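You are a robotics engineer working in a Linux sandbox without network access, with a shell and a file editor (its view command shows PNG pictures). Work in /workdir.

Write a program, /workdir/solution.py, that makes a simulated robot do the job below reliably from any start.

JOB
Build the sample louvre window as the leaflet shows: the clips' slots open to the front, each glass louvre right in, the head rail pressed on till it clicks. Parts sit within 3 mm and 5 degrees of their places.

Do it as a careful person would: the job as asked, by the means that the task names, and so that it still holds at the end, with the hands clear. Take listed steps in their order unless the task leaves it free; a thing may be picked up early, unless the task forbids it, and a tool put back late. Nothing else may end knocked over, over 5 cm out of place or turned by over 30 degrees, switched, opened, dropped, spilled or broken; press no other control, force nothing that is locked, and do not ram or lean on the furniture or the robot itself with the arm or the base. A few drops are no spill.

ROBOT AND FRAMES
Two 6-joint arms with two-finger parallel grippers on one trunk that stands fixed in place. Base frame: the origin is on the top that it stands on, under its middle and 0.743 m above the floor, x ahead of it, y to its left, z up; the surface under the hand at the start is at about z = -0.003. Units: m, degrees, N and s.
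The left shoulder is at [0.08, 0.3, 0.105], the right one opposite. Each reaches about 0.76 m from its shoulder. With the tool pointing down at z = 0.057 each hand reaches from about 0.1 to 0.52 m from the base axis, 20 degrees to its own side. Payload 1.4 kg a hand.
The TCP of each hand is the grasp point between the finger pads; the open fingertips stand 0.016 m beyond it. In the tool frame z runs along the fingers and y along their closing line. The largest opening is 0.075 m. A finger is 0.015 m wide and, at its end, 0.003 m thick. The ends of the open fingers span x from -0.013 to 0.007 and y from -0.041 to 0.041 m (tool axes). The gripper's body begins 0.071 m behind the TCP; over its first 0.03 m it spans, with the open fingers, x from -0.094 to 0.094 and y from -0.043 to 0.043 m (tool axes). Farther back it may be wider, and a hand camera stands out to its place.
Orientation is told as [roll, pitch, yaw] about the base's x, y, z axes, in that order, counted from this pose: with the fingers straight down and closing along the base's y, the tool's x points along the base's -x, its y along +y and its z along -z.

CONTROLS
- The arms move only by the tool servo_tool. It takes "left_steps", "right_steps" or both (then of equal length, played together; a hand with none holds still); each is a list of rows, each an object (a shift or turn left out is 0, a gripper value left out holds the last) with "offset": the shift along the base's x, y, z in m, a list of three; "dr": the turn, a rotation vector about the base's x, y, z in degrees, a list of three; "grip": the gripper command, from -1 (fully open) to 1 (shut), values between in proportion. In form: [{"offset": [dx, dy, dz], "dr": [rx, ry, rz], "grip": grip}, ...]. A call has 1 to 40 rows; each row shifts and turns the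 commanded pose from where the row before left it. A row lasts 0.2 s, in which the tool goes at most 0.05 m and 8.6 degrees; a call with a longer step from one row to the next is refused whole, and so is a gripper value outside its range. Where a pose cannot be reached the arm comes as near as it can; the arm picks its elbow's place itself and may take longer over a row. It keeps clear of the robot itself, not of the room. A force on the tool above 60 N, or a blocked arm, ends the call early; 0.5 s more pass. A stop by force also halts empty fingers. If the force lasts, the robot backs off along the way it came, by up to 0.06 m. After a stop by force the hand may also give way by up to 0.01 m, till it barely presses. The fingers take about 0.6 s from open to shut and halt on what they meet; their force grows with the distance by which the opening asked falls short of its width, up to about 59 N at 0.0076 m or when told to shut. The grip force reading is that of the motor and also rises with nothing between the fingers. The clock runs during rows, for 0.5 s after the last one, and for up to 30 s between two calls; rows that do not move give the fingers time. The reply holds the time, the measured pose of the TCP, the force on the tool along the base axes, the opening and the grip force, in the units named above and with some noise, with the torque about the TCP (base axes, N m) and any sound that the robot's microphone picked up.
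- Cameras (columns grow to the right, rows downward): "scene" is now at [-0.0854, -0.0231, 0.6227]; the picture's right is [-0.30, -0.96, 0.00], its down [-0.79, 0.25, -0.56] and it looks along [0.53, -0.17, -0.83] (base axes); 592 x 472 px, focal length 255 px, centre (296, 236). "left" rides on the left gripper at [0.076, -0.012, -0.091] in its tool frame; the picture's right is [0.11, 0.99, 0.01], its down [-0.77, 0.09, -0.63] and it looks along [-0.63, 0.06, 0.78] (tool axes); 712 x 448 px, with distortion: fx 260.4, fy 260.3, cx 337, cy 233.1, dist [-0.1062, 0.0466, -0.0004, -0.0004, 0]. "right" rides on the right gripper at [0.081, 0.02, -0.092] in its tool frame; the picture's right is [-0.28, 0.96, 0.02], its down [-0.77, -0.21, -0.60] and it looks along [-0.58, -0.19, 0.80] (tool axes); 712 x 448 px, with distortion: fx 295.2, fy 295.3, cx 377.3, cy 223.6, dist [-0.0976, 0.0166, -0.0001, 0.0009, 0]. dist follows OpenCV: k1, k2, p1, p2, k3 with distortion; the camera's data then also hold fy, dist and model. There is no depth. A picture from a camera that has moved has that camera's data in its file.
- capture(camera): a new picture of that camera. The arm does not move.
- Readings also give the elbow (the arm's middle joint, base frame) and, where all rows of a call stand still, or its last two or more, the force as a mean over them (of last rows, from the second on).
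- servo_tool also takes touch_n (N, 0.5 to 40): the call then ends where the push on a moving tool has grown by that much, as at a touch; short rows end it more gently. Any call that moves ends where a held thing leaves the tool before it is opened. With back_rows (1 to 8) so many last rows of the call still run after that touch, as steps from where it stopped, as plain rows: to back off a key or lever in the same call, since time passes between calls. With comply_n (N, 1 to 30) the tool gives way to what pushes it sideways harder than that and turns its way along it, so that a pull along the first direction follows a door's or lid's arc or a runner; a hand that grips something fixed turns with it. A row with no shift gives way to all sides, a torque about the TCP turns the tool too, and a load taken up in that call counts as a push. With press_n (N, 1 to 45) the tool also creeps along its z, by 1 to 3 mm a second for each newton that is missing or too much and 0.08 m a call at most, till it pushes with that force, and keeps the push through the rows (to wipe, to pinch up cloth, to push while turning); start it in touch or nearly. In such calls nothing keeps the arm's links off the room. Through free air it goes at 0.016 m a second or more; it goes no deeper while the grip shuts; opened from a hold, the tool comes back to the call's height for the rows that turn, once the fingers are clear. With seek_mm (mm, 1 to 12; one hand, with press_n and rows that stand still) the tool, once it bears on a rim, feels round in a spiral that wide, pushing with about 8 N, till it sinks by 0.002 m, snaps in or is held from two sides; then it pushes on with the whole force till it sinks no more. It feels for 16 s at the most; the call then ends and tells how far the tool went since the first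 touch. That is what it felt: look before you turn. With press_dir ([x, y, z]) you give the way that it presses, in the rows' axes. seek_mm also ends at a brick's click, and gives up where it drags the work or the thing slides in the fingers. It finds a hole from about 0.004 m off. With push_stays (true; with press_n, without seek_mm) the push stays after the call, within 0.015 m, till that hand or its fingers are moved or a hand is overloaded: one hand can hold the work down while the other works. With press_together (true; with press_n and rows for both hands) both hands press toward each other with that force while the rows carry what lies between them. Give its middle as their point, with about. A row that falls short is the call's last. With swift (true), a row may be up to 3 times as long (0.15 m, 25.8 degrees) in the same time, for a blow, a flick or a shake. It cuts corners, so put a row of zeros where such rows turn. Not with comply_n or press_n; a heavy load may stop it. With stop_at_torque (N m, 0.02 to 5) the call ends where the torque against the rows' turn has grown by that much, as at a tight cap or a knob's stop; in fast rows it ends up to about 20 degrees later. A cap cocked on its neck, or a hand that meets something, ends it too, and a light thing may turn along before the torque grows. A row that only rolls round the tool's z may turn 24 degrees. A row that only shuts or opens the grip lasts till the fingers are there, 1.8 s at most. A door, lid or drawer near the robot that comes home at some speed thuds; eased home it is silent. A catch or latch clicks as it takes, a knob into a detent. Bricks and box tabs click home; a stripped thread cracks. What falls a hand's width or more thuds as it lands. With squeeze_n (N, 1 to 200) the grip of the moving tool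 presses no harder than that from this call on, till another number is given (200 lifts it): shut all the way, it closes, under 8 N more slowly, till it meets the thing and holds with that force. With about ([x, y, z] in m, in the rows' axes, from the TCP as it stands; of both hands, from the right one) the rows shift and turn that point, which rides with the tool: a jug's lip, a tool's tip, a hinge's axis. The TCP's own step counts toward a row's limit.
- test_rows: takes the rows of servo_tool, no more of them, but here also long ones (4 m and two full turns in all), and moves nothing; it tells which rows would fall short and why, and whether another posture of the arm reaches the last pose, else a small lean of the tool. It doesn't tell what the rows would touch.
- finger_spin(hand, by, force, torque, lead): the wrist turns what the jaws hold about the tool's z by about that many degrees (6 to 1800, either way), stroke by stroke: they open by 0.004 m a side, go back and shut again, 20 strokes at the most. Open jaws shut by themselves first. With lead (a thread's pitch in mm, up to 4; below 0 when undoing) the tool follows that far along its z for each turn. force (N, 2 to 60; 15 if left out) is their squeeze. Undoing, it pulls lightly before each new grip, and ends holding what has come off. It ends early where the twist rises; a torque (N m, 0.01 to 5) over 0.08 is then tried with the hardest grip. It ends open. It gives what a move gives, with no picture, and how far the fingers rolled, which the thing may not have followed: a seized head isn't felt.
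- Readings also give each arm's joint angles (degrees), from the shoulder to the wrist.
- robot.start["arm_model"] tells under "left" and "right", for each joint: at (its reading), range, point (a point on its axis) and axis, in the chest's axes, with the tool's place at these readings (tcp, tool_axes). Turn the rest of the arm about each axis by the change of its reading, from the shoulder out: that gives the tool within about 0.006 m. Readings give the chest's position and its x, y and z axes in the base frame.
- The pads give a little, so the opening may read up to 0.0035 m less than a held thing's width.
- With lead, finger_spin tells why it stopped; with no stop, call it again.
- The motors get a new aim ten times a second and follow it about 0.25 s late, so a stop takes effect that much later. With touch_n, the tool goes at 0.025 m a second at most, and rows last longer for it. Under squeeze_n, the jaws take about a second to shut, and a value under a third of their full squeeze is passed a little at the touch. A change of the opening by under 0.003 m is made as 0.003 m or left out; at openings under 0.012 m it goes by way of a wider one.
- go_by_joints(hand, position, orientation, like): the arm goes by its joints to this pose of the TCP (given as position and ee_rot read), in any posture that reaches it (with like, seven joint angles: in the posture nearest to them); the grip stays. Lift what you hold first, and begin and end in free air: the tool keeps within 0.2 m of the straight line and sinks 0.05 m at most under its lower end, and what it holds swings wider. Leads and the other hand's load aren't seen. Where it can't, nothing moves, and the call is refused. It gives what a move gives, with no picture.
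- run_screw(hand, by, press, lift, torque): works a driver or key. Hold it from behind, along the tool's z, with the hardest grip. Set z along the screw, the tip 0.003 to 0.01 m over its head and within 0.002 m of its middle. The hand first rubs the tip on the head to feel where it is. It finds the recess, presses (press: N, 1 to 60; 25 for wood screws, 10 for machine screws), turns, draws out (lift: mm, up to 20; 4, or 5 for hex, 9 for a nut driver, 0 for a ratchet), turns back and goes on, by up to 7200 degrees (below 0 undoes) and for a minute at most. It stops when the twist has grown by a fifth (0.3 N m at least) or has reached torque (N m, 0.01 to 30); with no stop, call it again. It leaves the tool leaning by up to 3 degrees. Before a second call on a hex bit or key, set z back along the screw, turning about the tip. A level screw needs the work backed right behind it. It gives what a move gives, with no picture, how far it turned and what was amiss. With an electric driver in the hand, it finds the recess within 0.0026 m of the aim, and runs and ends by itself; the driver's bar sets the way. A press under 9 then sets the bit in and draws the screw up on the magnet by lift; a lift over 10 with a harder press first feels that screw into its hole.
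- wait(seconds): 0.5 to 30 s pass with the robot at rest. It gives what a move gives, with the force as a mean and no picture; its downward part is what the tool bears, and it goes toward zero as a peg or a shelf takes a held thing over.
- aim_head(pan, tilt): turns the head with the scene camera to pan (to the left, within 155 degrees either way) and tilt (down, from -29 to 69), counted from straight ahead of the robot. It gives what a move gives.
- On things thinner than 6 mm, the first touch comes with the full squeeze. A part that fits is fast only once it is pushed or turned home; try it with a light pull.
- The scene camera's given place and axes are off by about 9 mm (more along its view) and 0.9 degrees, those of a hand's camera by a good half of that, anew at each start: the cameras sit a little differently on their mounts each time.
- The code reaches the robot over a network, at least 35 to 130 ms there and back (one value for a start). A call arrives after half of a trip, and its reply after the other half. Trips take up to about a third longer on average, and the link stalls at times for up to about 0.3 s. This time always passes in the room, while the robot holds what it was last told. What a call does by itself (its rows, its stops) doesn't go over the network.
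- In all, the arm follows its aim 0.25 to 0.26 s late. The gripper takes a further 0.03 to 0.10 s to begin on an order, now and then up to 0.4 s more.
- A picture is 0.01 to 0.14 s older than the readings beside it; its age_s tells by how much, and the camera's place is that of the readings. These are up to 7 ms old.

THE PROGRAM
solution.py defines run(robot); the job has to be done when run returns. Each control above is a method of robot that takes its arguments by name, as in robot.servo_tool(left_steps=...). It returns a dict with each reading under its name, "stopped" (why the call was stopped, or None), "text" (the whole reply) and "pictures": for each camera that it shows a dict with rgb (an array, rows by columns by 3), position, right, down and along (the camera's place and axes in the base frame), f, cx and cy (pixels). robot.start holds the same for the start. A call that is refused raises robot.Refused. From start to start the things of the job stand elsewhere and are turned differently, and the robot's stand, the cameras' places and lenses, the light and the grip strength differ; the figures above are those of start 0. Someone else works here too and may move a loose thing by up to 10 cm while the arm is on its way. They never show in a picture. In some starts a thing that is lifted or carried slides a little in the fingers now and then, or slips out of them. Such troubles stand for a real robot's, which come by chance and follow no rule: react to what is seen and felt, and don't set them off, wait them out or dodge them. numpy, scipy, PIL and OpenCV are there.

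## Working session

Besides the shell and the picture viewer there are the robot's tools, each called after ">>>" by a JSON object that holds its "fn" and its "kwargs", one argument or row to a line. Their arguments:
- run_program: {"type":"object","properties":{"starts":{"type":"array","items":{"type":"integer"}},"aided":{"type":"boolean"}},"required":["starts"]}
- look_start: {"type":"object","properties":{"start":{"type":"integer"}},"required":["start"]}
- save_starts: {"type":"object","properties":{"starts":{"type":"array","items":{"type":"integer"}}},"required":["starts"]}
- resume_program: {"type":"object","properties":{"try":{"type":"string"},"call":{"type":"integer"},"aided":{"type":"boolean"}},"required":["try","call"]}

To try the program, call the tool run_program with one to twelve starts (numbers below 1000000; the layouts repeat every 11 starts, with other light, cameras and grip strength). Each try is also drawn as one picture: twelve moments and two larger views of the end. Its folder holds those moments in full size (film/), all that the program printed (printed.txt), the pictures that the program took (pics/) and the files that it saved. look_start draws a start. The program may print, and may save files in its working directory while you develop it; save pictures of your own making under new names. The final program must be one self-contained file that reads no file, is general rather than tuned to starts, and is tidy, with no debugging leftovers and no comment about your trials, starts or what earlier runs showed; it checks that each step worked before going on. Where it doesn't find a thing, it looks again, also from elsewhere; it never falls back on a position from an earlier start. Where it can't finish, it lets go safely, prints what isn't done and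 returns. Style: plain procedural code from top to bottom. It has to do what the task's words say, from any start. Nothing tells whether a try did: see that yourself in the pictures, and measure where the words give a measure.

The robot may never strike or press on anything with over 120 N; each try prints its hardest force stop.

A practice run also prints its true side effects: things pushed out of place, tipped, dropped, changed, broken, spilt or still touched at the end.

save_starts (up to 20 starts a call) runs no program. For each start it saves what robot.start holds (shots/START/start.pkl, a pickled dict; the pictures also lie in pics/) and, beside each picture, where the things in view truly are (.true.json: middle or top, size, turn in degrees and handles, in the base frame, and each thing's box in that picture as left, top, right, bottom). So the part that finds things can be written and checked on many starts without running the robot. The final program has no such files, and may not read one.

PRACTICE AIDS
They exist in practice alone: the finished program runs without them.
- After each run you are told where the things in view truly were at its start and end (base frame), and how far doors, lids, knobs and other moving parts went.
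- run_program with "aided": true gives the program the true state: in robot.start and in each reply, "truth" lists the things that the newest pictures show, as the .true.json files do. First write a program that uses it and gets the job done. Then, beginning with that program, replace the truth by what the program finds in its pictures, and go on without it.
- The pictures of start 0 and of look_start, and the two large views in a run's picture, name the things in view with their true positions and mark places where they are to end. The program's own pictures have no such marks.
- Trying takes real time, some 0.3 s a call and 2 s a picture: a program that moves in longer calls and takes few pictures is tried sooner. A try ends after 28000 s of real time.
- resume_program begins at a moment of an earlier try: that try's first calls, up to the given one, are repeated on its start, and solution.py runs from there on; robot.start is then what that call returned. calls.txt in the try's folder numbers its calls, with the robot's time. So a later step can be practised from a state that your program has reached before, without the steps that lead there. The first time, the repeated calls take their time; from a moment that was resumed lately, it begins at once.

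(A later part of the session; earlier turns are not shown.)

View /workdir/runs/002_start1/pics/000_scene.png

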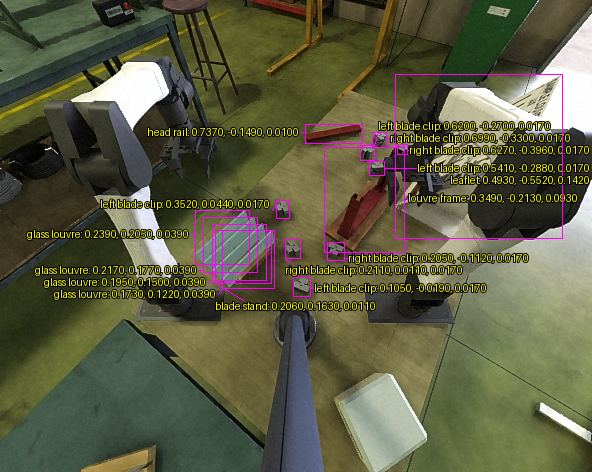

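```bash
cd /workdir; mkdir -p dev; cat > dev/lay.py <<'E'
import json,pickle,cv2,numpy as np,glob
ims=[]
for s in range(20):
    T={}
    for f in glob.glob(f'shots/{s}/pics/*.true.json'):
        for t in json.load(open(f))['things']:
            T[(t['name'],tuple(t['centre']))]=t
    print('start',s)
    if s<12:
      for k in sorted(T):
        t=T[k]; print('  ',t['name'],t['centre'],t['size'],t['yaw'],t['tilt'],t['foot_top_z'],{a:b for a,b in t.items() if a not in('name','centre','size','yaw','tilt','foot_top_z','box')})
    else:
      seen=set()
      for k in sorted(T):
        t=T[k]
        if t['name'] in seen: continue
        seen.add(t['name']); print('  ',t['name'],t['centre'],t['size'],t['yaw'],t['tilt'],t['foot_top_z'])
    d=pickle.load(open(f'shots/{s}/start.pkl','rb'))
    ims.append(d['pictures']['scene']['rgb'][:,:,::-1])
    print('  ',{c:(p['rgb'].shape,p['f']) for c,p in d['pictures'].items()})
ims=[cv2.resize(i,(592,472)) for i in ims]
cv2.imwrite('dev/a.png',np.vstack([np.hstack(ims[i*3:i*3+3]) for i in range(2)]))
cv2.imwrite('dev/b.png',np.vstack([np.hstack(ims[6+i*3:6+i*3+3]) for i in range(2)]))
E
python3 dev/lay.py
```

```text
start 0
   blade stand [0.287, 0.09, 0.009] [0.125, 0.142, 0.025] 129.0 0 [-0.003, 0.022] {}
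   glass louvre [0.245, 0.056, 0.038] [0.188, 0.067, 0.006] 129.0 90 [0.004, 0.072] {}
   glass louvre [0.273, 0.079, 0.038] [0.188, 0.067, 0.006] 129.0 90 [0.004, 0.072] {}
   glass louvre [0.301, 0.102, 0.038] [0.188, 0.067, 0.006] 129.0 90 [0.004, 0.072] {}
   glass louvre [0.33, 0.125, 0.038] [0.188, 0.067, 0.006] 129.0 90 [0.004, 0.072] {}
   head rail [0.605, -0.337, 0.009] [0.241, 0.035, 0.025] 111.0 0 [-0.003, 0.021] {}
   leaflet [0.264, -0.601, 0.129] [0.421, 0.193, 0.266] 128.0 0 [-0.003, 0.262] {}
   left blade clip [0.107, 0.095, 0.016] [0.033, 0.042, 0.038] -42.0 0 [-0.003, 0.035] {}
   left blade clip [0.12, -0.133, 0.016] [0.033, 0.042, 0.038] 130.0 0 [-0.003, 0.035] {}
   left blade clip [0.415, -0.51, 0.016] [0.033, 0.042, 0.038] 135.0 0 [-0.003, 0.035] {}
   left blade clip [0.518, -0.406, 0.016] [0.033, 0.042, 0.038] -76.0 0 [-0.003, 0.035] {}
   louvre frame [0.327, -0.169, 0.094] [0.279, 0.106, 0.194] -153.0 0 [-0.003, 0.191] {}
   right blade clip [0.069, -0.081, 0.016] [0.033, 0.042, 0.038] 124.0 0 [-0.003, 0.035] {}
   right blade clip [0.165, -0.047, 0.016] [0.033, 0.042, 0.038] -6.0 0 [-0.003, 0.035] {}
   right blade clip [0.367, -0.327, 0.016] [0.033, 0.042, 0.038] 93.0 0 [-0.003, 0.035] {}
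   right blade clip [0.395, -0.431, 0.016] [0.033, 0.042, 0.038] -87.0 0 [-0.003, 0.035] {}
   {'scene': ((472, 592, 3), 254.6), 'right': ((448, 712, 3), 295.2), 'left': ((448, 712, 3), 260.4)}
start 1
   blade stand [0.206, 0.163, 0.011] [0.121, 0.138, 0.024] 141.0 0 [-0.001, 0.023] {}
   glass louvre [0.173, 0.122, 0.039] [0.182, 0.065, 0.006] 141.0 90 [0.006, 0.071] {}
   glass louvre [0.195, 0.15, 0.039] [0.182, 0.065, 0.006] 141.0 90 [0.006, 0.071] {}
   glass louvre [0.217, 0.177, 0.039] [0.182, 0.065, 0.006] 141.0 90 [0.006, 0.071] {}
   glass louvre [0.239, 0.205, 0.039] [0.182, 0.065, 0.006] 141.0 90 [0.006, 0.071] {}
   head rail [0.737, -0.149, 0.01] [0.233, 0.033, 0.024] -73.0 0 [-0.001, 0.022] {}
   leaflet [0.493, -0.552, 0.142] [0.454, 0.208, 0.286] 141.0 0 [-0.001, 0.285] {}
   left blade clip [0.105, -0.019, 0.017] [0.032, 0.041, 0.037] 157.0 0 [-0.001, 0.036] {}
   left blade clip [0.352, 0.044, 0.017] [0.032, 0.041, 0.037] -70.0 0 [-0.001, 0.036] {}
   left blade clip [0.541, -0.288, 0.017] [0.032, 0.041, 0.037] -176.0 0 [-0.001, 0.036] {}
   left blade clip [0.62, -0.27, 0.017] [0.032, 0.041, 0.037] 45.0 0 [-0.001, 0.036] {}
   louvre frame [0.349, -0.213, 0.093] [0.27, 0.102, 0.188] 141.0 0 [-0.001, 0.186] {}
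   right blade clip [0.205, -0.112, 0.017] [0.032, 0.041, 0.037] 156.0 0 [-0.001, 0.036] {}
   right blade clip [0.211, 0.011, 0.017] [0.032, 0.041, 0.037] 125.0 0 [-0.001, 0.036] {}
   right blade clip [0.627, -0.396, 0.017] [0.032, 0.041, 0.037] 139.0 0 [-0.001, 0.036] {}
   right blade clip [0.699, -0.33, 0.017] [0.032, 0.041, 0.037] -64.0 0 [-0.001, 0.036] {}
   {'scene': ((472, 592, 3), 228.5), 'right': ((448, 712, 3), 279.5), 'left': ((448, 712, 3), 274.2)}
start 2
   blade stand [0.262, 0.177, 0.01] [0.12, 0.137, 0.024] 124.0 0 [-0.002, 0.022] {}
   glass louvre [0.218, 0.147, 0.038] [0.18, 0.065, 0.006] 124.0 90 [0.006, 0.07] {}
   glass louvre [0.247, 0.167, 0.038] [0.18, 0.065, 0.006] 124.0 90 [0.006, 0.07] {}
   glass louvre [0.276, 0.186, 0.038] [0.18, 0.065, 0.006] 124.0 90 [0.006, 0.07] {}
   glass louvre [0.305, 0.206, 0.038] [0.18, 0.065, 0.006] 124.0 90 [0.006, 0.07] {}
   head rail [0.647, -0.128, 0.01] [0.231, 0.033, 0.024] 154.0 0 [-0.002, 0.022] {}
   leaflet [0.524, -0.554, 0.121] [0.389, 0.178, 0.246] 150.0 0 [-0.002, 0.244] {}
   left blade clip [0.073, 0.11, 0.017] [0.031, 0.041, 0.037] 137.0 0 [-0.002, 0.035] {}
   left blade clip [0.094, -0.119, 0.017] [0.031, 0.041, 0.037] -121.0 0 [-0.002, 0.035] {}
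   left blade clip [0.571, -0.282, 0.017] [0.031, 0.041, 0.037] 13.0 0 [-0.002, 0.035] {}
   left blade clip [0.63, -0.231, 0.017] [0.031, 0.041, 0.037] 149.0 0 [-0.002, 0.035] {}
   louvre frame [0.31, -0.101, 0.092] [0.268, 0.102, 0.187] -129.0 0 [-0.002, 0.185] {}
   right blade clip [0.128, 0.022, 0.017] [0.031, 0.041, 0.037] 159.0 0 [-0.002, 0.035] {}
   right blade clip [0.197, 0.025, 0.017] [0.031, 0.041, 0.037] -53.0 0 [-0.002, 0.035] {}
   right blade clip [0.452, -0.237, 0.017] [0.031, 0.041, 0.037] -34.0 0 [-0.002, 0.035] {}
   right blade clip [0.568, -0.392, 0.017] [0.031, 0.041, 0.037] 120.0 0 [-0.002, 0.035] {}
   {'scene': ((472, 592, 3), 265.6), 'right': ((448, 712, 3), 342.6), 'left': ((448, 712, 3), 327.3)}
start 3
   blade stand [0.335, 0.123, 0.006] [0.141, 0.16, 0.028] 149.0 0 [-0.008, 0.02] {}
   glass louvre [0.303, 0.071, 0.038] [0.211, 0.076, 0.006] 149.0 90 [0.0, 0.076] {}
   glass louvre [0.324, 0.106, 0.038] [0.211, 0.076, 0.006] 149.0 90 [0.0, 0.076] {}
   glass louvre [0.346, 0.141, 0.038] [0.211, 0.076, 0.006] 149.0 90 [0.0, 0.076] {}
   glass louvre [0.367, 0.176, 0.038] [0.211, 0.076, 0.006] 149.0 90 [0.0, 0.076] {}
   head rail [0.743, -0.197, 0.006] [0.27, 0.039, 0.028] 145.0 0 [-0.008, 0.019] {}
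   leaflet [0.531, -0.508, 0.116] [0.394, 0.181, 0.249] 156.0 0 [-0.008, 0.241] {}
   left blade clip [0.115, -0.09, 0.013] [0.037, 0.048, 0.043] 148.0 0 [-0.008, 0.035] {}
   left blade clip [0.166, 0.038, 0.013] [0.037, 0.048, 0.043] 21.0 0 [-0.008, 0.035] {}
   left blade clip [0.363, -0.044, 0.013] [0.037, 0.048, 0.043] -173.0 0 [-0.008, 0.035] {}
   left blade clip [0.679, -0.245, 0.013] [0.037, 0.048, 0.043] 29.0 0 [-0.008, 0.035] {}
   louvre frame [0.484, -0.154, 0.101] [0.313, 0.119, 0.218] 48.0 0 [-0.008, 0.21] {}
   right blade clip [0.225, -0.051, 0.013] [0.037, 0.048, 0.043] 123.0 0 [-0.008, 0.035] {}
   right blade clip [0.567, -0.297, 0.013] [0.037, 0.048, 0.043] 10.0 0 [-0.008, 0.035] {}
   right blade clip [0.603, -0.192, 0.013] [0.037, 0.048, 0.043] -36.0 0 [-0.008, 0.035] {}
   right blade clip [0.696, -0.39, 0.013] [0.037, 0.048, 0.043] 84.0 0 [-0.008, 0.035] {}
   {'scene': ((472, 592, 3), 260.2), 'right': ((448, 712, 3), 364.6), 'left': ((448, 712, 3), 264.8)}
start 4
   blade stand [0.28, 0.181, 0.013] [0.138, 0.157, 0.028] 124.0 0 [-0.001, 0.026] {}
   glass louvre [0.23, 0.147, 0.045] [0.208, 0.074, 0.006] 124.0 90 [0.007, 0.082] {}
   glass louvre [0.264, 0.17, 0.045] [0.208, 0.074, 0.006] 124.0 90 [0.007, 0.082] {}
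   glass louvre [0.297, 0.193, 0.045] [0.208, 0.074, 0.006] 124.0 90 [0.007, 0.082] {}
   glass louvre [0.33, 0.216, 0.045] [0.208, 0.074, 0.006] 124.0 90 [0.007, 0.082] {}
   head rail [0.661, -0.315, 0.012] [0.266, 0.038, 0.027] 97.0 0 [-0.001, 0.026] {}
   leaflet [0.378, -0.553, 0.131] [0.418, 0.192, 0.264] 125.0 0 [-0.001, 0.263] {}
   left blade clip [0.116, -0.092, 0.02] [0.036, 0.047, 0.042] -83.0 0 [-0.001, 0.041] {}
   left blade clip [0.198, 0.036, 0.02] [0.036, 0.047, 0.042] -73.0 0 [-0.001, 0.041] {}
   left blade clip [0.238, -0.051, 0.02] [0.036, 0.047, 0.042] -46.0 0 [-0.001, 0.041] {}
   left blade clip [0.366, -0.002, 0.02] [0.036, 0.047, 0.042] 127.0 0 [-0.001, 0.041] {}
   louvre frame [0.426, -0.136, 0.106] [0.308, 0.117, 0.215] -148.0 0 [-0.001, 0.214] {}
   right blade clip [0.424, -0.289, 0.02] [0.036, 0.047, 0.042] 97.0 0 [-0.001, 0.041] {}
   right blade clip [0.489, -0.412, 0.02] [0.036, 0.047, 0.042] -38.0 0 [-0.001, 0.041] {}
   right blade clip [0.544, -0.475, 0.02] [0.036, 0.047, 0.042] -73.0 0 [-0.001, 0.041] {}
   right blade clip [0.584, -0.377, 0.02] [0.036, 0.047, 0.042] -58.0 0 [-0.001, 0.041] {}
   {'scene': ((472, 592, 3), 273.7), 'right': ((448, 712, 3), 332.9), 'left': ((448, 712, 3), 294.4)}
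start 5
   blade stand [0.298, 0.169, 0.003] [0.121, 0.138, 0.024] 130.0 0 [-0.009, 0.015] {}
   glass louvre [0.258, 0.135, 0.031] [0.182, 0.065, 0.006] 130.0 90 [-0.002, 0.063] {}
   glass louvre [0.285, 0.157, 0.031] [0.182, 0.065, 0.006] 130.0 90 [-0.002, 0.063] {}
   glass louvre [0.312, 0.18, 0.031] [0.182, 0.065, 0.006] 130.0 90 [-0.002, 0.063] {}
   glass louvre [0.339, 0.203, 0.031] [0.182, 0.065, 0.006] 130.0 90 [-0.002, 0.063] {}
   head rail [0.682, -0.065, 0.003] [0.233, 0.034, 0.024] 153.0 0 [-0.009, 0.014] {}
   leaflet [0.446, -0.549, 0.118] [0.402, 0.185, 0.254] 143.0 0 [-0.009, 0.245] {}
   left blade clip [0.122, -0.087, 0.009] [0.032, 0.041, 0.037] -59.0 0 [-0.009, 0.028] {}
   left blade clip [0.189, 0.036, 0.009] [0.032, 0.041, 0.037] 6.0 0 [-0.009, 0.028] {}
   left blade clip [0.572, -0.242, 0.009] [0.032, 0.041, 0.037] 176.0 0 [-0.009, 0.028] {}
   left blade clip [0.677, -0.297, 0.009] [0.032, 0.041, 0.037] -71.0 0 [-0.009, 0.028] {}
   louvre frame [0.34, -0.15, 0.085] [0.27, 0.102, 0.188] 165.0 0 [-0.009, 0.179] {}
   right blade clip [0.133, -0.028, 0.009] [0.032, 0.041, 0.037] 90.0 0 [-0.009, 0.028] {}
   right blade clip [0.145, 0.106, 0.009] [0.032, 0.041, 0.037] 147.0 0 [-0.009, 0.028] {}
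   right blade clip [0.514, -0.371, 0.009] [0.032, 0.041, 0.037] -67.0 0 [-0.009, 0.028] {}
   right blade clip [0.659, -0.22, 0.009] [0.032, 0.041, 0.037] -13.0 0 [-0.009, 0.028] {}
   {'scene': ((472, 592, 3), 307.3), 'right': ((448, 712, 3), 354.8), 'left': ((448, 712, 3), 317.3)}
start 6
   blade stand [0.284, 0.175, 0.006] [0.127, 0.145, 0.025] 136.0 0 [-0.006, 0.019] {}
   glass louvre [0.245, 0.135, 0.036] [0.191, 0.068, 0.006] 136.0 90 [0.001, 0.07] {}
   glass louvre [0.271, 0.161, 0.036] [0.191, 0.068, 0.006] 136.0 90 [0.001, 0.07] {}
   glass louvre [0.297, 0.188, 0.036] [0.191, 0.068, 0.006] 136.0 90 [0.001, 0.07] {}
   glass louvre [0.323, 0.215, 0.036] [0.191, 0.068, 0.006] 136.0 90 [0.001, 0.07] {}
   head rail [0.663, -0.294, 0.006] [0.244, 0.035, 0.025] 120.0 0 [-0.006, 0.019] {}
   leaflet [0.378, -0.605, 0.124] [0.413, 0.189, 0.261] 135.0 0 [-0.006, 0.255] {}
   left blade clip [0.127, -0.046, 0.013] [0.033, 0.043, 0.039] -104.0 0 [-0.006, 0.033] {}
   left blade clip [0.145, -0.129, 0.013] [0.033, 0.043, 0.039] -83.0 0 [-0.006, 0.033] {}
   left blade clip [0.223, 0.024, 0.013] [0.033, 0.043, 0.039] 152.0 0 [-0.006, 0.033] {}
   left blade clip [0.561, -0.319, 0.013] [0.033, 0.043, 0.039] 125.0 0 [-0.006, 0.033] {}
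   louvre frame [0.376, -0.174, 0.092] [0.283, 0.108, 0.197] -161.0 0 [-0.006, 0.191] {}
   right blade clip [0.23, -0.11, 0.013] [0.033, 0.043, 0.039] 132.0 0 [-0.006, 0.033] {}
   right blade clip [0.479, -0.405, 0.013] [0.033, 0.043, 0.039] -46.0 0 [-0.006, 0.033] {}
   right blade clip [0.488, -0.472, 0.013] [0.033, 0.043, 0.039] 99.0 0 [-0.006, 0.033] {}
   right blade clip [0.623, -0.405, 0.013] [0.033, 0.043, 0.039] -46.0 0 [-0.006, 0.033] {}
   {'scene': ((472, 592, 3), 271.3), 'right': ((448, 712, 3), 320.2), 'left': ((448, 712, 3), 249.6)}
start 7
   blade stand [0.269, 0.174, 0.014] [0.14, 0.159, 0.028] 141.0 0 [0.0, 0.028] {}
   glass louvre [0.231, 0.126, 0.046] [0.21, 0.075, 0.006] 141.0 90 [0.008, 0.084] {}
   glass louvre [0.256, 0.158, 0.046] [0.21, 0.075, 0.006] 141.0 90 [0.008, 0.084] {}
   glass louvre [0.282, 0.189, 0.046] [0.21, 0.075, 0.006] 141.0 90 [0.008, 0.084] {}
   glass louvre [0.308, 0.221, 0.046] [0.21, 0.075, 0.006] 141.0 90 [0.008, 0.084] {}
   head rail [0.71, -0.16, 0.013] [0.269, 0.039, 0.027] 177.0 0 [0.0, 0.027] {}
   leaflet [0.415, -0.509, 0.128] [0.406, 0.186, 0.257] 133.0 0 [0.0, 0.256] {}
   left blade clip [0.265, 0.017, 0.021] [0.037, 0.047, 0.043] -48.0 0 [0.0, 0.043] {}
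   left blade clip [0.348, -0.082, 0.021] [0.037, 0.047, 0.043] -56.0 0 [0.0, 0.043] {}
   left blade clip [0.526, -0.267, 0.021] [0.037, 0.047, 0.043] 68.0 0 [0.0, 0.043] {}
   left blade clip [0.657, -0.392, 0.021] [0.037, 0.047, 0.043] 129.0 0 [0.0, 0.043] {}
   louvre frame [0.442, -0.13, 0.108] [0.312, 0.118, 0.217] -134.0 0 [0.0, 0.217] {}
   right blade clip [0.174, -0.023, 0.021] [0.037, 0.047, 0.043] 135.0 0 [0.0, 0.043] {}
   right blade clip [0.267, -0.16, 0.021] [0.037, 0.047, 0.043] 174.0 0 [0.0, 0.043] {}
   right blade clip [0.548, -0.378, 0.021] [0.037, 0.047, 0.043] -124.0 0 [0.0, 0.043] {}
   right blade clip [0.598, -0.311, 0.021] [0.037, 0.047, 0.043] -42.0 0 [0.0, 0.043] {}
   {'scene': ((472, 592, 3), 248.9), 'right': ((448, 712, 3), 262.9), 'left': ((448, 712, 3), 309.8)}
start 8
   blade stand [0.213, 0.194, 0.009] [0.123, 0.141, 0.025] 126.0 0 [-0.003, 0.022] {}
   glass louvre [0.169, 0.162, 0.038] [0.186, 0.066, 0.006] 126.0 90 [0.005, 0.071] {}
   glass louvre [0.198, 0.183, 0.038] [0.186, 0.066, 0.006] 126.0 90 [0.005, 0.071] {}
   glass louvre [0.228, 0.204, 0.038] [0.186, 0.066, 0.006] 126.0 90 [0.005, 0.071] {}
   glass louvre [0.257, 0.225, 0.038] [0.186, 0.066, 0.006] 126.0 90 [0.005, 0.071] {}
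   head rail [0.712, -0.199, 0.009] [0.237, 0.034, 0.024] 121.0 0 [-0.003, 0.021] {}
   leaflet [0.449, -0.53, 0.122] [0.397, 0.182, 0.251] 142.0 0 [-0.003, 0.248] {}
   left blade clip [0.129, 0.109, 0.016] [0.032, 0.042, 0.038] -28.0 0 [-0.003, 0.035] {}
   left blade clip [0.336, 0.094, 0.016] [0.032, 0.042, 0.038] -19.0 0 [-0.003, 0.035] {}
   left blade clip [0.493, -0.299, 0.016] [0.032, 0.042, 0.038] 116.0 0 [-0.003, 0.035] {}
   left blade clip [0.612, -0.275, 0.016] [0.032, 0.042, 0.038] 152.0 0 [-0.003, 0.035] {}
   louvre frame [0.423, -0.032, 0.093] [0.275, 0.104, 0.192] -107.0 0 [-0.003, 0.189] {}
   right blade clip [0.112, -0.078, 0.016] [0.032, 0.042, 0.038] 112.0 0 [-0.003, 0.035] {}
   right blade clip [0.176, -0.123, 0.016] [0.032, 0.042, 0.038] -159.0 0 [-0.003, 0.035] {}
   right blade clip [0.523, -0.243, 0.016] [0.032, 0.042, 0.038] -29.0 0 [-0.003, 0.035] {}
   right blade clip [0.575, -0.398, 0.016] [0.032, 0.042, 0.038] -39.0 0 [-0.003, 0.035] {}
   {'scene': ((472, 592, 3), 284.0), 'right': ((448, 712, 3), 259.5), 'left': ((448, 712, 3), 307.9)}
start 9
   blade stand [0.243, 0.187, 0.006] [0.12, 0.137, 0.024] 144.0 0 [-0.006, 0.018] {}
   glass louvre [0.212, 0.144, 0.034] [0.181, 0.065, 0.006] 144.0 90 [0.001, 0.066] {}
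   glass louvre [0.232, 0.173, 0.034] [0.181, 0.065, 0.006] 144.0 90 [0.001, 0.066] {}
   glass louvre [0.253, 0.201, 0.034] [0.181, 0.065, 0.006] 144.0 90 [0.001, 0.066] {}
   glass louvre [0.274, 0.23, 0.034] [0.181, 0.065, 0.006] 144.0 90 [0.001, 0.066] {}
   head rail [0.711, -0.089, 0.006] [0.231, 0.033, 0.024] 158.0 0 [-0.006, 0.018] {}
   leaflet [0.453, -0.487, 0.123] [0.409, 0.188, 0.258] 143.0 0 [-0.006, 0.252] {}
   left blade clip [0.149, 0.048, 0.012] [0.031, 0.041, 0.037] 148.0 0 [-0.006, 0.031] {}
   left blade clip [0.224, -0.122, 0.012] [0.031, 0.041, 0.037] 132.0 0 [-0.006, 0.031] {}
   left blade clip [0.325, -0.032, 0.012] [0.031, 0.041, 0.037] 135.0 0 [-0.006, 0.031] {}
   left blade clip [0.586, -0.157, 0.012] [0.031, 0.041, 0.037] 168.0 0 [-0.006, 0.031] {}
   louvre frame [0.399, -0.141, 0.087] [0.268, 0.102, 0.187] 71.0 0 [-0.006, 0.181] {}
   right blade clip [0.209, -0.006, 0.012] [0.031, 0.041, 0.037] 146.0 0 [-0.006, 0.031] {}
   right blade clip [0.556, -0.361, 0.012] [0.031, 0.041, 0.037] 145.0 0 [-0.006, 0.031] {}
   right blade clip [0.672, -0.31, 0.012] [0.031, 0.041, 0.037] 130.0 0 [-0.006, 0.031] {}
   right blade clip [0.772, -0.285, 0.012] [0.031, 0.041, 0.037] 159.0 0 [-0.006, 0.031] {}
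   {'scene': ((472, 592, 3), 240.7), 'right': ((448, 712, 3), 308.1), 'left': ((448, 712, 3), 290.4)}
start 10
   blade stand [0.351, 0.151, 0.009] [0.134, 0.152, 0.027] 157.0 0 [-0.005, 0.022] {}
   glass louvre [0.328, 0.097, 0.039] [0.201, 0.072, 0.006] 157.0 90 [0.003, 0.075] {}
   glass louvre [0.343, 0.133, 0.039] [0.201, 0.072, 0.006] 157.0 90 [0.003, 0.075] {}
   glass louvre [0.359, 0.169, 0.039] [0.201, 0.072, 0.006] 157.0 90 [0.003, 0.075] {}
   glass louvre [0.374, 0.205, 0.039] [0.201, 0.072, 0.006] 157.0 90 [0.003, 0.075] {}
   head rail [0.751, -0.153, 0.008] [0.257, 0.037, 0.026] 112.0 0 [-0.005, 0.021] {}
   leaflet [0.568, -0.527, 0.127] [0.417, 0.191, 0.263] 134.0 0 [-0.005, 0.258] {}
   left blade clip [0.064, -0.09, 0.016] [0.035, 0.045, 0.041] 166.0 0 [-0.005, 0.036] {}
   left blade clip [0.243, 0.011, 0.016] [0.035, 0.045, 0.041] -24.0 0 [-0.005, 0.036] {}
   left blade clip [0.249, -0.111, 0.016] [0.035, 0.045, 0.041] -171.0 0 [-0.005, 0.036] {}
   left blade clip [0.666, -0.35, 0.016] [0.035, 0.045, 0.041] -27.0 0 [-0.005, 0.036] {}
   louvre frame [0.426, -0.134, 0.099] [0.298, 0.113, 0.208] 63.0 0 [-0.005, 0.203] {}
   right blade clip [0.178, 0.122, 0.016] [0.035, 0.045, 0.041] 0.0 0 [-0.005, 0.036] {}
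   right blade clip [0.565, -0.303, 0.016] [0.035, 0.045, 0.041] 152.0 0 [-0.005, 0.036] {}
   right blade clip [0.626, -0.221, 0.016] [0.035, 0.045, 0.041] 28.0 0 [-0.005, 0.036] {}
   right blade clip [0.703, -0.272, 0.016] [0.035, 0.045, 0.041] -43.0 0 [-0.005, 0.036] {}
   {'scene': ((472, 592, 3), 228.0), 'right': ((448, 712, 3), 258.6), 'left': ((448, 712, 3), 351.1)}
start 11
   blade stand [0.287, 0.09, 0.009] [0.125, 0.142, 0.025] 129.0 0 [-0.003, 0.022] {}
   glass louvre [0.245, 0.056, 0.038] [0.188, 0.067, 0.006] 129.0 90 [0.004, 0.072] {}
   glass louvre [0.273, 0.079, 0.038] [0.188, 0.067, 0.006] 129.0 90 [0.004, 0.072] {}
   glass louvre [0.301, 0.102, 0.038] [0.188, 0.067, 0.006] 129.0 90 [0.004, 0.072] {}
   glass louvre [0.33, 0.125, 0.038] [0.188, 0.067, 0.006] 129.0 90 [0.004, 0.072] {}
   head rail [0.605, -0.337, 0.009] [0.241, 0.035, 0.025] 111.0 0 [-0.003, 0.021] {}
   leaflet [0.264, -0.601, 0.129] [0.421, 0.193, 0.266] 128.0 0 [-0.003, 0.262] {}
   left blade clip [0.107, 0.095, 0.016] [0.033, 0.042, 0.038] -42.0 0 [-0.003, 0.035] {}
   left blade clip [0.12, -0.133, 0.016] [0.033, 0.042, 0.038] 130.0 0 [-0.003, 0.035] {}
   left blade clip [0.415, -0.51, 0.016] [0.033, 0.042, 0.038] 135.0 0 [-0.003, 0.035] {}
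   left blade clip [0.518, -0.406, 0.016] [0.033, 0.042, 0.038] -76.0 0 [-0.003, 0.035] {}
   louvre frame [0.323, -0.165, 0.094] [0.279, 0.106, 0.194] -155.0 0 [-0.003, 0.191] {}
   right blade clip [0.069, -0.081, 0.016] [0.033, 0.042, 0.038] 124.0 0 [-0.003, 0.035] {}
   right blade clip [0.165, -0.047, 0.016] [0.033, 0.042, 0.038] -6.0 0 [-0.003, 0.035] {}
   right blade clip [0.367, -0.327, 0.016] [0.033, 0.042, 0.038] 93.0 0 [-0.003, 0.035] {}
   right blade clip [0.395, -0.431, 0.016] [0.033, 0.042, 0.038] -87.0 0 [-0.003, 0.035] {}
   {'scene': ((472, 592, 3), 247.8), 'right': ((448, 712, 3), 317.8), 'left': ((448, 712, 3), 280.7)}
start 12
   blade stand [0.206, 0.163, 0.011] [0.121, 0.138, 0.024] 141.0 0 [-0.001, 0.023]
   glass louvre [0.173, 0.122, 0.039] [0.182, 0.065, 0.006] 141.0 90 [0.006, 0.071]
   head rail [0.737, -0.149, 0.01] [0.233, 0.033, 0.024] -73.0 0 [-0.001, 0.022]
   leaflet [0.493, -0.552, 0.142] [0.454, 0.208, 0.286] 141.0 0 [-0.001, 0.285]
   left blade clip [0.105, -0.019, 0.017] [0.032, 0.041, 0.037] 157.0 0 [-0.001, 0.036]
   louvre frame [0.349, -0.213, 0.093] [0.27, 0.102, 0.188] 141.0 0 [-0.001, 0.186]
   right blade clip [0.205, -0.112, 0.017] [0.032, 0.041, 0.037] 156.0 0 [-0.001, 0.036]
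   {'scene': ((472, 592, 3), 277.4), 'right': ((448, 712, 3), 267.1), 'left': ((448, 712, 3), 272.7)}
start 13
   blade stand [0.262, 0.177, 0.01] [0.12, 0.137, 0.024] 124.0 0 [-0.002, 0.022]
   glass louvre [0.218, 0.147, 0.038] [0.18, 0.065, 0.006] 124.0 90 [0.006, 0.07]
   head rail [0.647, -0.128, 0.01] [0.231, 0.033, 0.024] 154.0 0 [-0.002, 0.022]
   leaflet [0.524, -0.554, 0.121] [0.389, 0.178, 0.246] 150.0 0 [-0.002, 0.244]
   left blade clip [0.073, 0.11, 0.017] [0.031, 0.041, 0.037] 137.0 0 [-0.002, 0.035]
   louvre frame [0.31, -0.101, 0.092] [0.268, 0.102, 0.187] -129.0 0 [-0.002, 0.185]
   right blade clip [0.128, 0.022, 0.017] [0.031, 0.041, 0.037] 159.0 0 [-0.002, 0.035]
   {'scene': ((472, 592, 3), 288.8), 'right': ((448, 712, 3), 337.9), 'left': ((448, 712, 3), 249.5)}
start 14
   blade stand [0.335, 0.123, 0.006] [0.141, 0.16, 0.028] 149.0 0 [-0.008, 0.02]
   glass louvre [0.303, 0.071, 0.038] [0.211, 0.076, 0.006] 149.0 90 [0.0, 0.076]
   head rail [0.743, -0.197, 0.006] [0.27, 0.039, 0.028] 145.0 0 [-0.008, 0.019]
   leaflet [0.531, -0.508, 0.116] [0.394, 0.181, 0.249] 156.0 0 [-0.008, 0.241]
   left blade clip [0.115, -0.09, 0.013] [0.037, 0.048, 0.043] 148.0 0 [-0.008, 0.035]
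   louvre frame [0.484, -0.154, 0.101] [0.313, 0.119, 0.218] 48.0 0 [-0.008, 0.21]
   right blade clip [0.225, -0.051, 0.013] [0.037, 0.048, 0.043] 123.0 0 [-0.008, 0.035]
   {'scene': ((472, 592, 3), 285.4), 'right': ((448, 712, 3), 323.9), 'left': ((448, 712, 3), 262.4)}
start 15
   blade stand [0.28, 0.181, 0.013] [0.138, 0.157, 0.028] 124.0 0 [-0.001, 0.026]
   glass louvre [0.23, 0.147, 0.045] [0.208, 0.074, 0.006] 124.0 90 [0.007, 0.082]
   head rail [0.661, -0.315, 0.012] [0.266, 0.038, 0.027] 97.0 0 [-0.001, 0.026]
   leaflet [0.378, -0.553, 0.131] [0.418, 0.192, 0.264] 125.0 0 [-0.001, 0.263]
   left blade clip [0.116, -0.092, 0.02] [0.036, 0.047, 0.042] -83.0 0 [-0.001, 0.041]
   louvre frame [0.426, -0.136, 0.106] [0.308, 0.117, 0.215] -148.0 0 [-0.001, 0.214]
   right blade clip [0.424, -0.289, 0.02] [0.036, 0.047, 0.042] 97.0 0 [-0.001, 0.041]
   {'scene': ((472, 592, 3), 251.5), 'right': ((448, 712, 3), 246.4), 'left': ((448, 712, 3), 315.4)}
start 16
   blade stand [0.298, 0.169, 0.003] [0.121, 0.138, 0.024] 130.0 0 [-0.009, 0.015]
   glass louvre [0.258, 0.135, 0.031] [0.182, 0.065, 0.006] 130.0 90 [-0.002, 0.063]
   head rail [0.682, -0.065, 0.003] [0.233, 0.034, 0.024] 153.0 0 [-0.009, 0.014]
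   leaflet [0.446, -0.549, 0.118] [0.402, 0.185, 0.254] 143.0 0 [-0.009, 0.245]
   left blade clip [0.122, -0.087, 0.009] [0.032, 0.041, 0.037] -59.0 0 [-0.009, 0.028]
   louvre frame [0.34, -0.15, 0.085] [0.27, 0.102, 0.188] 165.0 0 [-0.009, 0.179]
   right blade clip [0.133, -0.028, 0.009] [0.032, 0.041, 0.037] 90.0 0 [-0.009, 0.028]
   {'scene': ((472, 592, 3), 236.7), 'right': ((448, 712, 3), 261.0), 'left': ((448, 712, 3), 299.8)}
start 17
   blade stand [0.284, 0.175, 0.006] [0.127, 0.145, 0.025] 136.0 0 [-0.006, 0.019]
   glass louvre [0.245, 0.135, 0.036] [0.191, 0.068, 0.006] 136.0 90 [0.001, 0.07]
   head rail [0.663, -0.294, 0.006] [0.244, 0.035, 0.025] 120.0 0 [-0.006, 0.019]
   leaflet [0.378, -0.605, 0.124] [0.413, 0.189, 0.261] 135.0 0 [-0.006, 0.255]
   left blade clip [0.127, -0.046, 0.013] [0.033, 0.043, 0.039] -104.0 0 [-0.006, 0.033]
   louvre frame [0.376, -0.174, 0.092] [0.283, 0.108, 0.197] -161.0 0 [-0.006, 0.191]
   right blade clip [0.23, -0.11, 0.013] [0.033, 0.043, 0.039] 132.0 0 [-0.006, 0.033]
   {'scene': ((472, 592, 3), 281.3), 'right': ((448, 712, 3), 288.8), 'left': ((448, 712, 3), 319.2)}
start 18
   blade stand [0.269, 0.174, 0.014] [0.14, 0.159, 0.028] 141.0 0 [0.0, 0.028]
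   glass louvre [0.231, 0.126, 0.046] [0.21, 0.075, 0.006] 141.0 90 [0.008, 0.084]
   head rail [0.71, -0.16, 0.013] [0.269, 0.039, 0.027] 177.0 0 [0.0, 0.027]
   leaflet [0.415, -0.509, 0.128] [0.406, 0.186, 0.257] 133.0 0 [0.0, 0.256]
   left blade clip [0.265, 0.017, 0.021] [0.037, 0.047, 0.043] -48.0 0 [0.0, 0.043]
   louvre frame [0.442, -0.13, 0.108] [0.312, 0.118, 0.217] -134.0 0 [0.0, 0.217]
   right blade clip [0.174, -0.023, 0.021] [0.037, 0.047, 0.043] 135.0 0 [0.0, 0.043]
   {'scene': ((472, 592, 3), 257.2), 'right': ((448, 712, 3), 337.0), 'left': ((448, 712, 3), 253.3)}
start 19
   blade stand [0.213, 0.194, 0.009] [0.123, 0.141, 0.025] 126.0 0 [-0.003, 0.022]
   glass louvre [0.169, 0.162, 0.038] [0.186, 0.066, 0.006] 126.0 90 [0.005, 0.071]
   head rail [0.712, -0.199, 0.009] [0.237, 0.034, 0.024] 121.0 0 [-0.003, 0.021]
   leaflet [0.449, -0.53, 0.122] [0.397, 0.182, 0.251] 142.0 0 [-0.003, 0.248]
   left blade clip [0.129, 0.109, 0.016] [0.032, 0.042, 0.038] -28.0 0 [-0.003, 0.035]
   louvre frame [0.423, -0.032, 0.093] [0.275, 0.104, 0.192] -107.0 0 [-0.003, 0.189]
   right blade clip [0.112, -0.078, 0.016] [0.032, 0.042, 0.038] 112.0 0 [-0.003, 0.035]
   {'scene': ((472, 592, 3), 248.2), 'right': ((448, 712, 3), 284.8), 'left': ((448, 712, 3), 246.2)}
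```

View /workdir/dev/a.png

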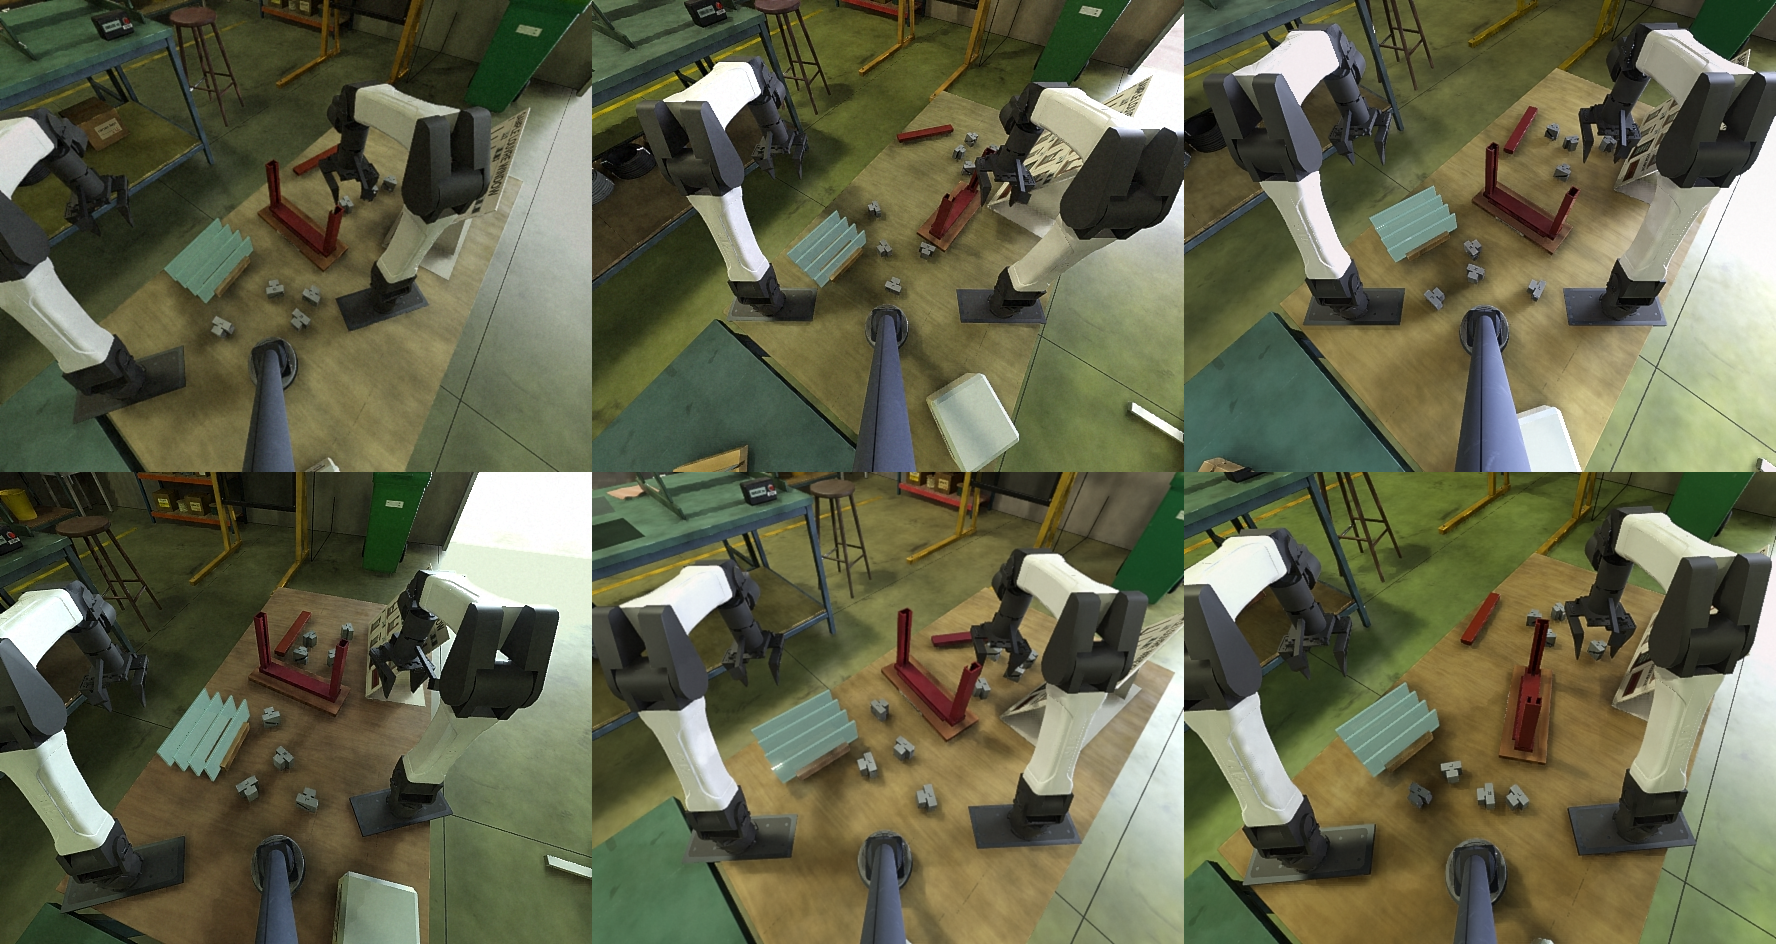

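View /workdir/dev/b.png

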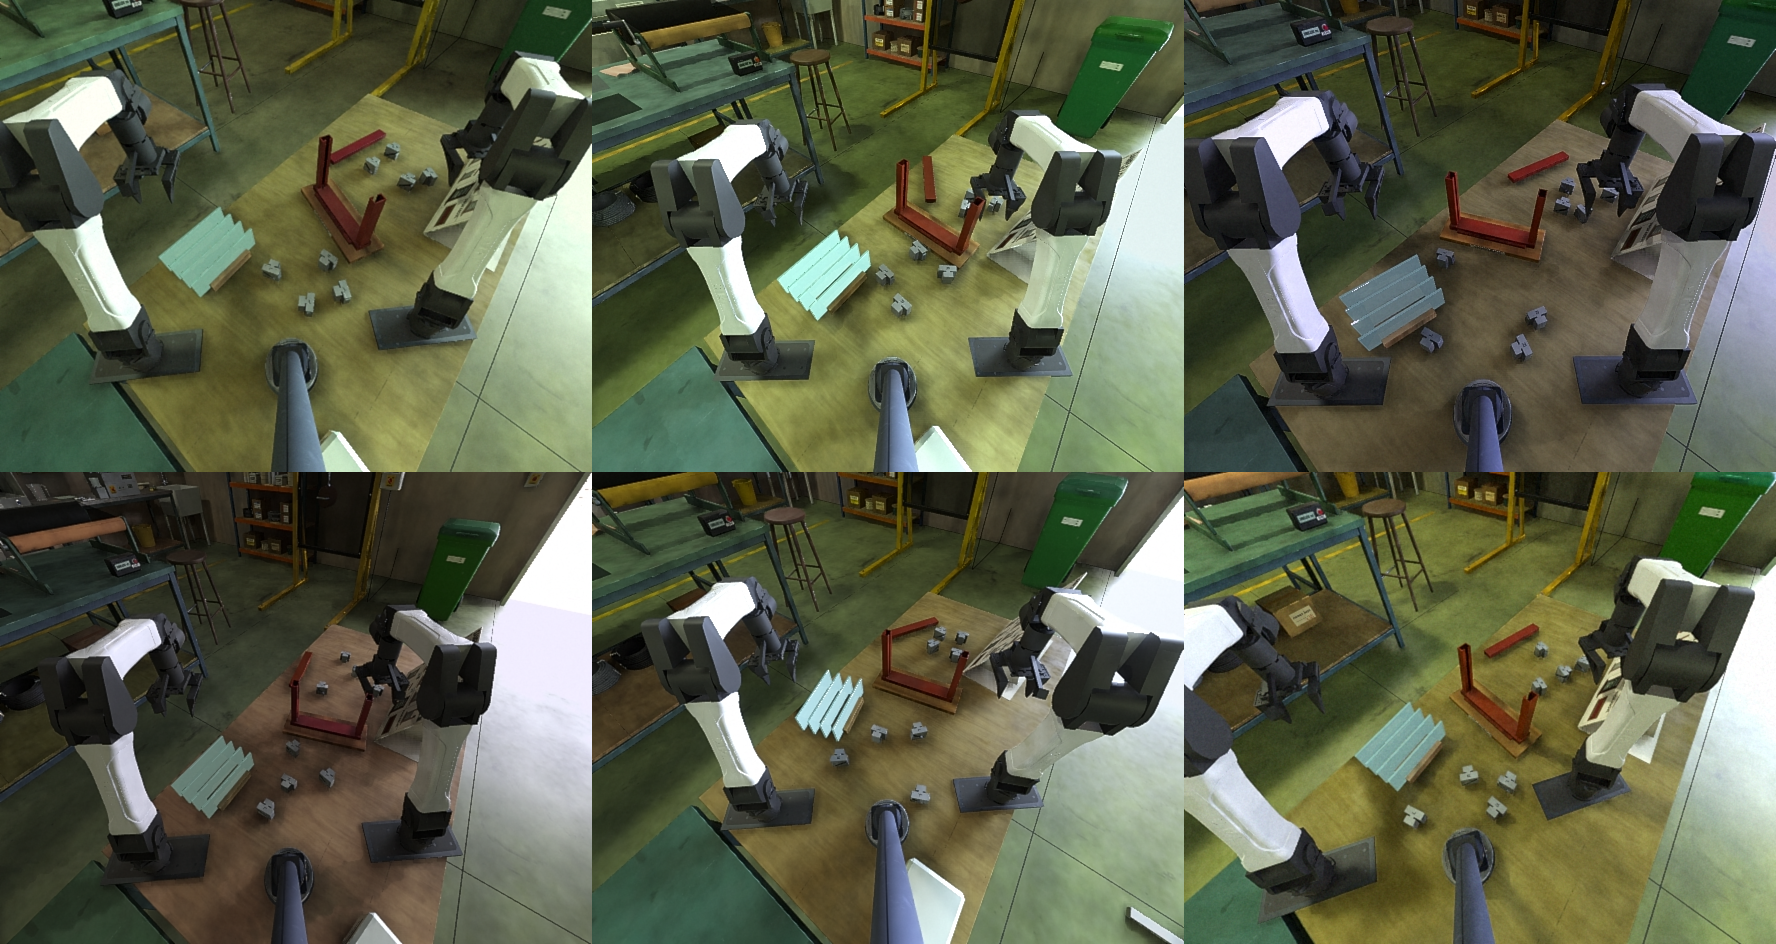

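```bash
cd /workdir; cat > dev/base0.py <<'E'
import numpy as np, cv2, pickle, time
from scipy.spatial.transform import Rotation as Rot
R0=np.diag([-1.,1.,-1.])
def rv(v): return Rot.from_rotvec(np.radians(v)).as_matrix()
def Rz(a): return rv([0,0,a])
def Ry(a): return rv([0,a,0])
def Rx(a): return rv([a,0,0])
def logR(R): return np.degrees(Rot.from_matrix(R).as_rotvec())
def pose(r,h): return np.array(r[h+'_position']), Rot.from_euler('xyz',r[h+'_ee_rot'],degrees=True).as_matrix()@R0
def rpy(R): return Rot.from_matrix(R@R0).as_euler('xyz',degrees=True)
J=[0,1,3,4,5,6]
def fk(m,q):
    R=np.eye(3);t=np.array([0,0,.105]);P=[];A=[]
    for k,j in enumerate(J):
        p=np.array(m['point'][j]);a=np.array(m['axis'][j]);a=a/np.linalg.norm(a)
        P.append(R@p+t);A.append(R@a)
        Q=rv(a*(q[k]-m['at'][j]))
        t=t+R@(p-Q@p);R=R@Q
    return R@np.array(m['tcp'])+t,R@np.array(m['tool_axes']).T,np.array(P),np.array(A)
def ik(m,p,R,q,n=60):
    q=np.array(q,float);lim=np.array(m['range'])[J]
    for i in range(n):
        t,Q,P,A=fk(m,q)
        e=np.r_[p-t,np.radians(logR(R@Q.T))*.2]
        if np.linalg.norm(e)<1e-4:break
        Jm=np.vstack([np.cross(A,t-P).T,A.T*.2])
        d=np.degrees(Jm.T@np.linalg.solve(Jm@Jm.T+1e-4*np.eye(6),e))
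        d*=min(1,20/np.abs(d).max())
        q=np.clip(q+d,lim[:,0],lim[:,1])
    return q,np.linalg.norm(e)
S={}
def init(robot):
    S['robot']=robot;S['r']=robot.start;S['cmd']={h:pose(robot.start,h) for h in('left','right')};S['log']=[]
    S['cam']={}
    for h in('left','right'):
        p,R=pose(robot.start,h);c=robot.start['pictures'][h]
        S['cam'][h]=(R.T@(c['position']-p),R.T@np.array([c['right'],c['down'],c['along']]).T)
def move(h,p,R,grip=None,step=.035,rot=8,hold=0,**kw):
    p0,Q0=S['cmd'][h];d=np.array(p)-p0;w=logR(R@Q0.T)
    n=max(1,int(np.ceil(max(np.linalg.norm(d)/step,np.linalg.norm(w)/rot))))
    rows=[{'offset':list(d/n),'dr':list(w/n)} for i in range(n)]+[{'offset':[0,0,0]} for i in range(hold)]
    if grip is not None: rows[0]['grip']=grip
    for i in range(0,len(rows),40):
        r=S['robot'].servo_tool(**{h+'_steps':rows[i:i+40]},**kw)
    S['cmd'][h]=(np.array(p,float),R);S['r']=r
    a,Q=pose(r,h)
    print(h,'to',np.round(p,3),'err mm',np.round((a-p)*1e3,1),np.round(logR(Q@R.T),1),'F',r[h+'_force'],r['stopped'],list(r['pictures']),'q',r[h+'_joint angles'])
    return r
def snap(c):
    r=S['robot'].capture(camera=c);S['log'].append(r);return r
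def look_pose(h,target,dist,R):
    cp,cR=S['cam'][h]
    return np.array(target)-R@cR[:,2]*dist-R@cp,R
def save(): pickle.dump(S['log'],open('log.pkl','wb'))
E
cat > dev/t1.py <<'E'
def run(robot):
    init(robot)
    print(robot.start['truth'][0])
    h='right'
    r=move(h,[.304,-.32,.3],R0)
    print(r['text'])
    print({k:v for k,v in r.items() if k not in('text','pictures')})
    snap('scene');snap(h)
    # leaflet
    for yaw in(-60,-120):
        r=move(h,[.40,-.38,.3],Rz(yaw)@R0);snap(h)
    r=move(h,[.38,-.44,.25],Rz(-130)@Ry(-20)@R0);snap(h);print(r['text'])
    r=move(h,[.30,-.42,.18],Rz(-130)@Ry(-20)@R0);snap(h)
    r=move(h,[.40,-.53,.18],Rz(-135)@Ry(-20)@R0);snap(h)
    snap('scene')
    r=move(h,[.40,-.38,.3],Rz(-60)@R0)
    r=move(h,[.367,-.327,.12],Rz(0)@R0);snap(h)
    r=move(h,[.367,-.327,.07],Rz(0)@R0);snap(h)
    r=move(h,[.44,-.46,.07],Rz(0)@R0);snap(h)
    r=move(h,[.53,-.40,.07],Rz(0)@R0);snap(h)
    r=move(h,[.58,-.34,.09],Ry(-15)@R0);snap(h)
    r=move(h,[.45,-.3,.28],R0);snap(h)
    r=move(h,[.42,-.13,.25],Rz(27)@R0);snap(h)
    r=move(h,[.25,-.21,.25],Rz(27)@R0);snap(h)
    r=move(h,[.33,-.2,.27],Rz(117)@R0);snap(h)
    print(robot.test_rows(right_steps=[{'offset':[.4,0,0]}])['text'])
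    save()
E
cat dev/base0.py dev/t1.py > solution.py
```

```text
(no output)
```

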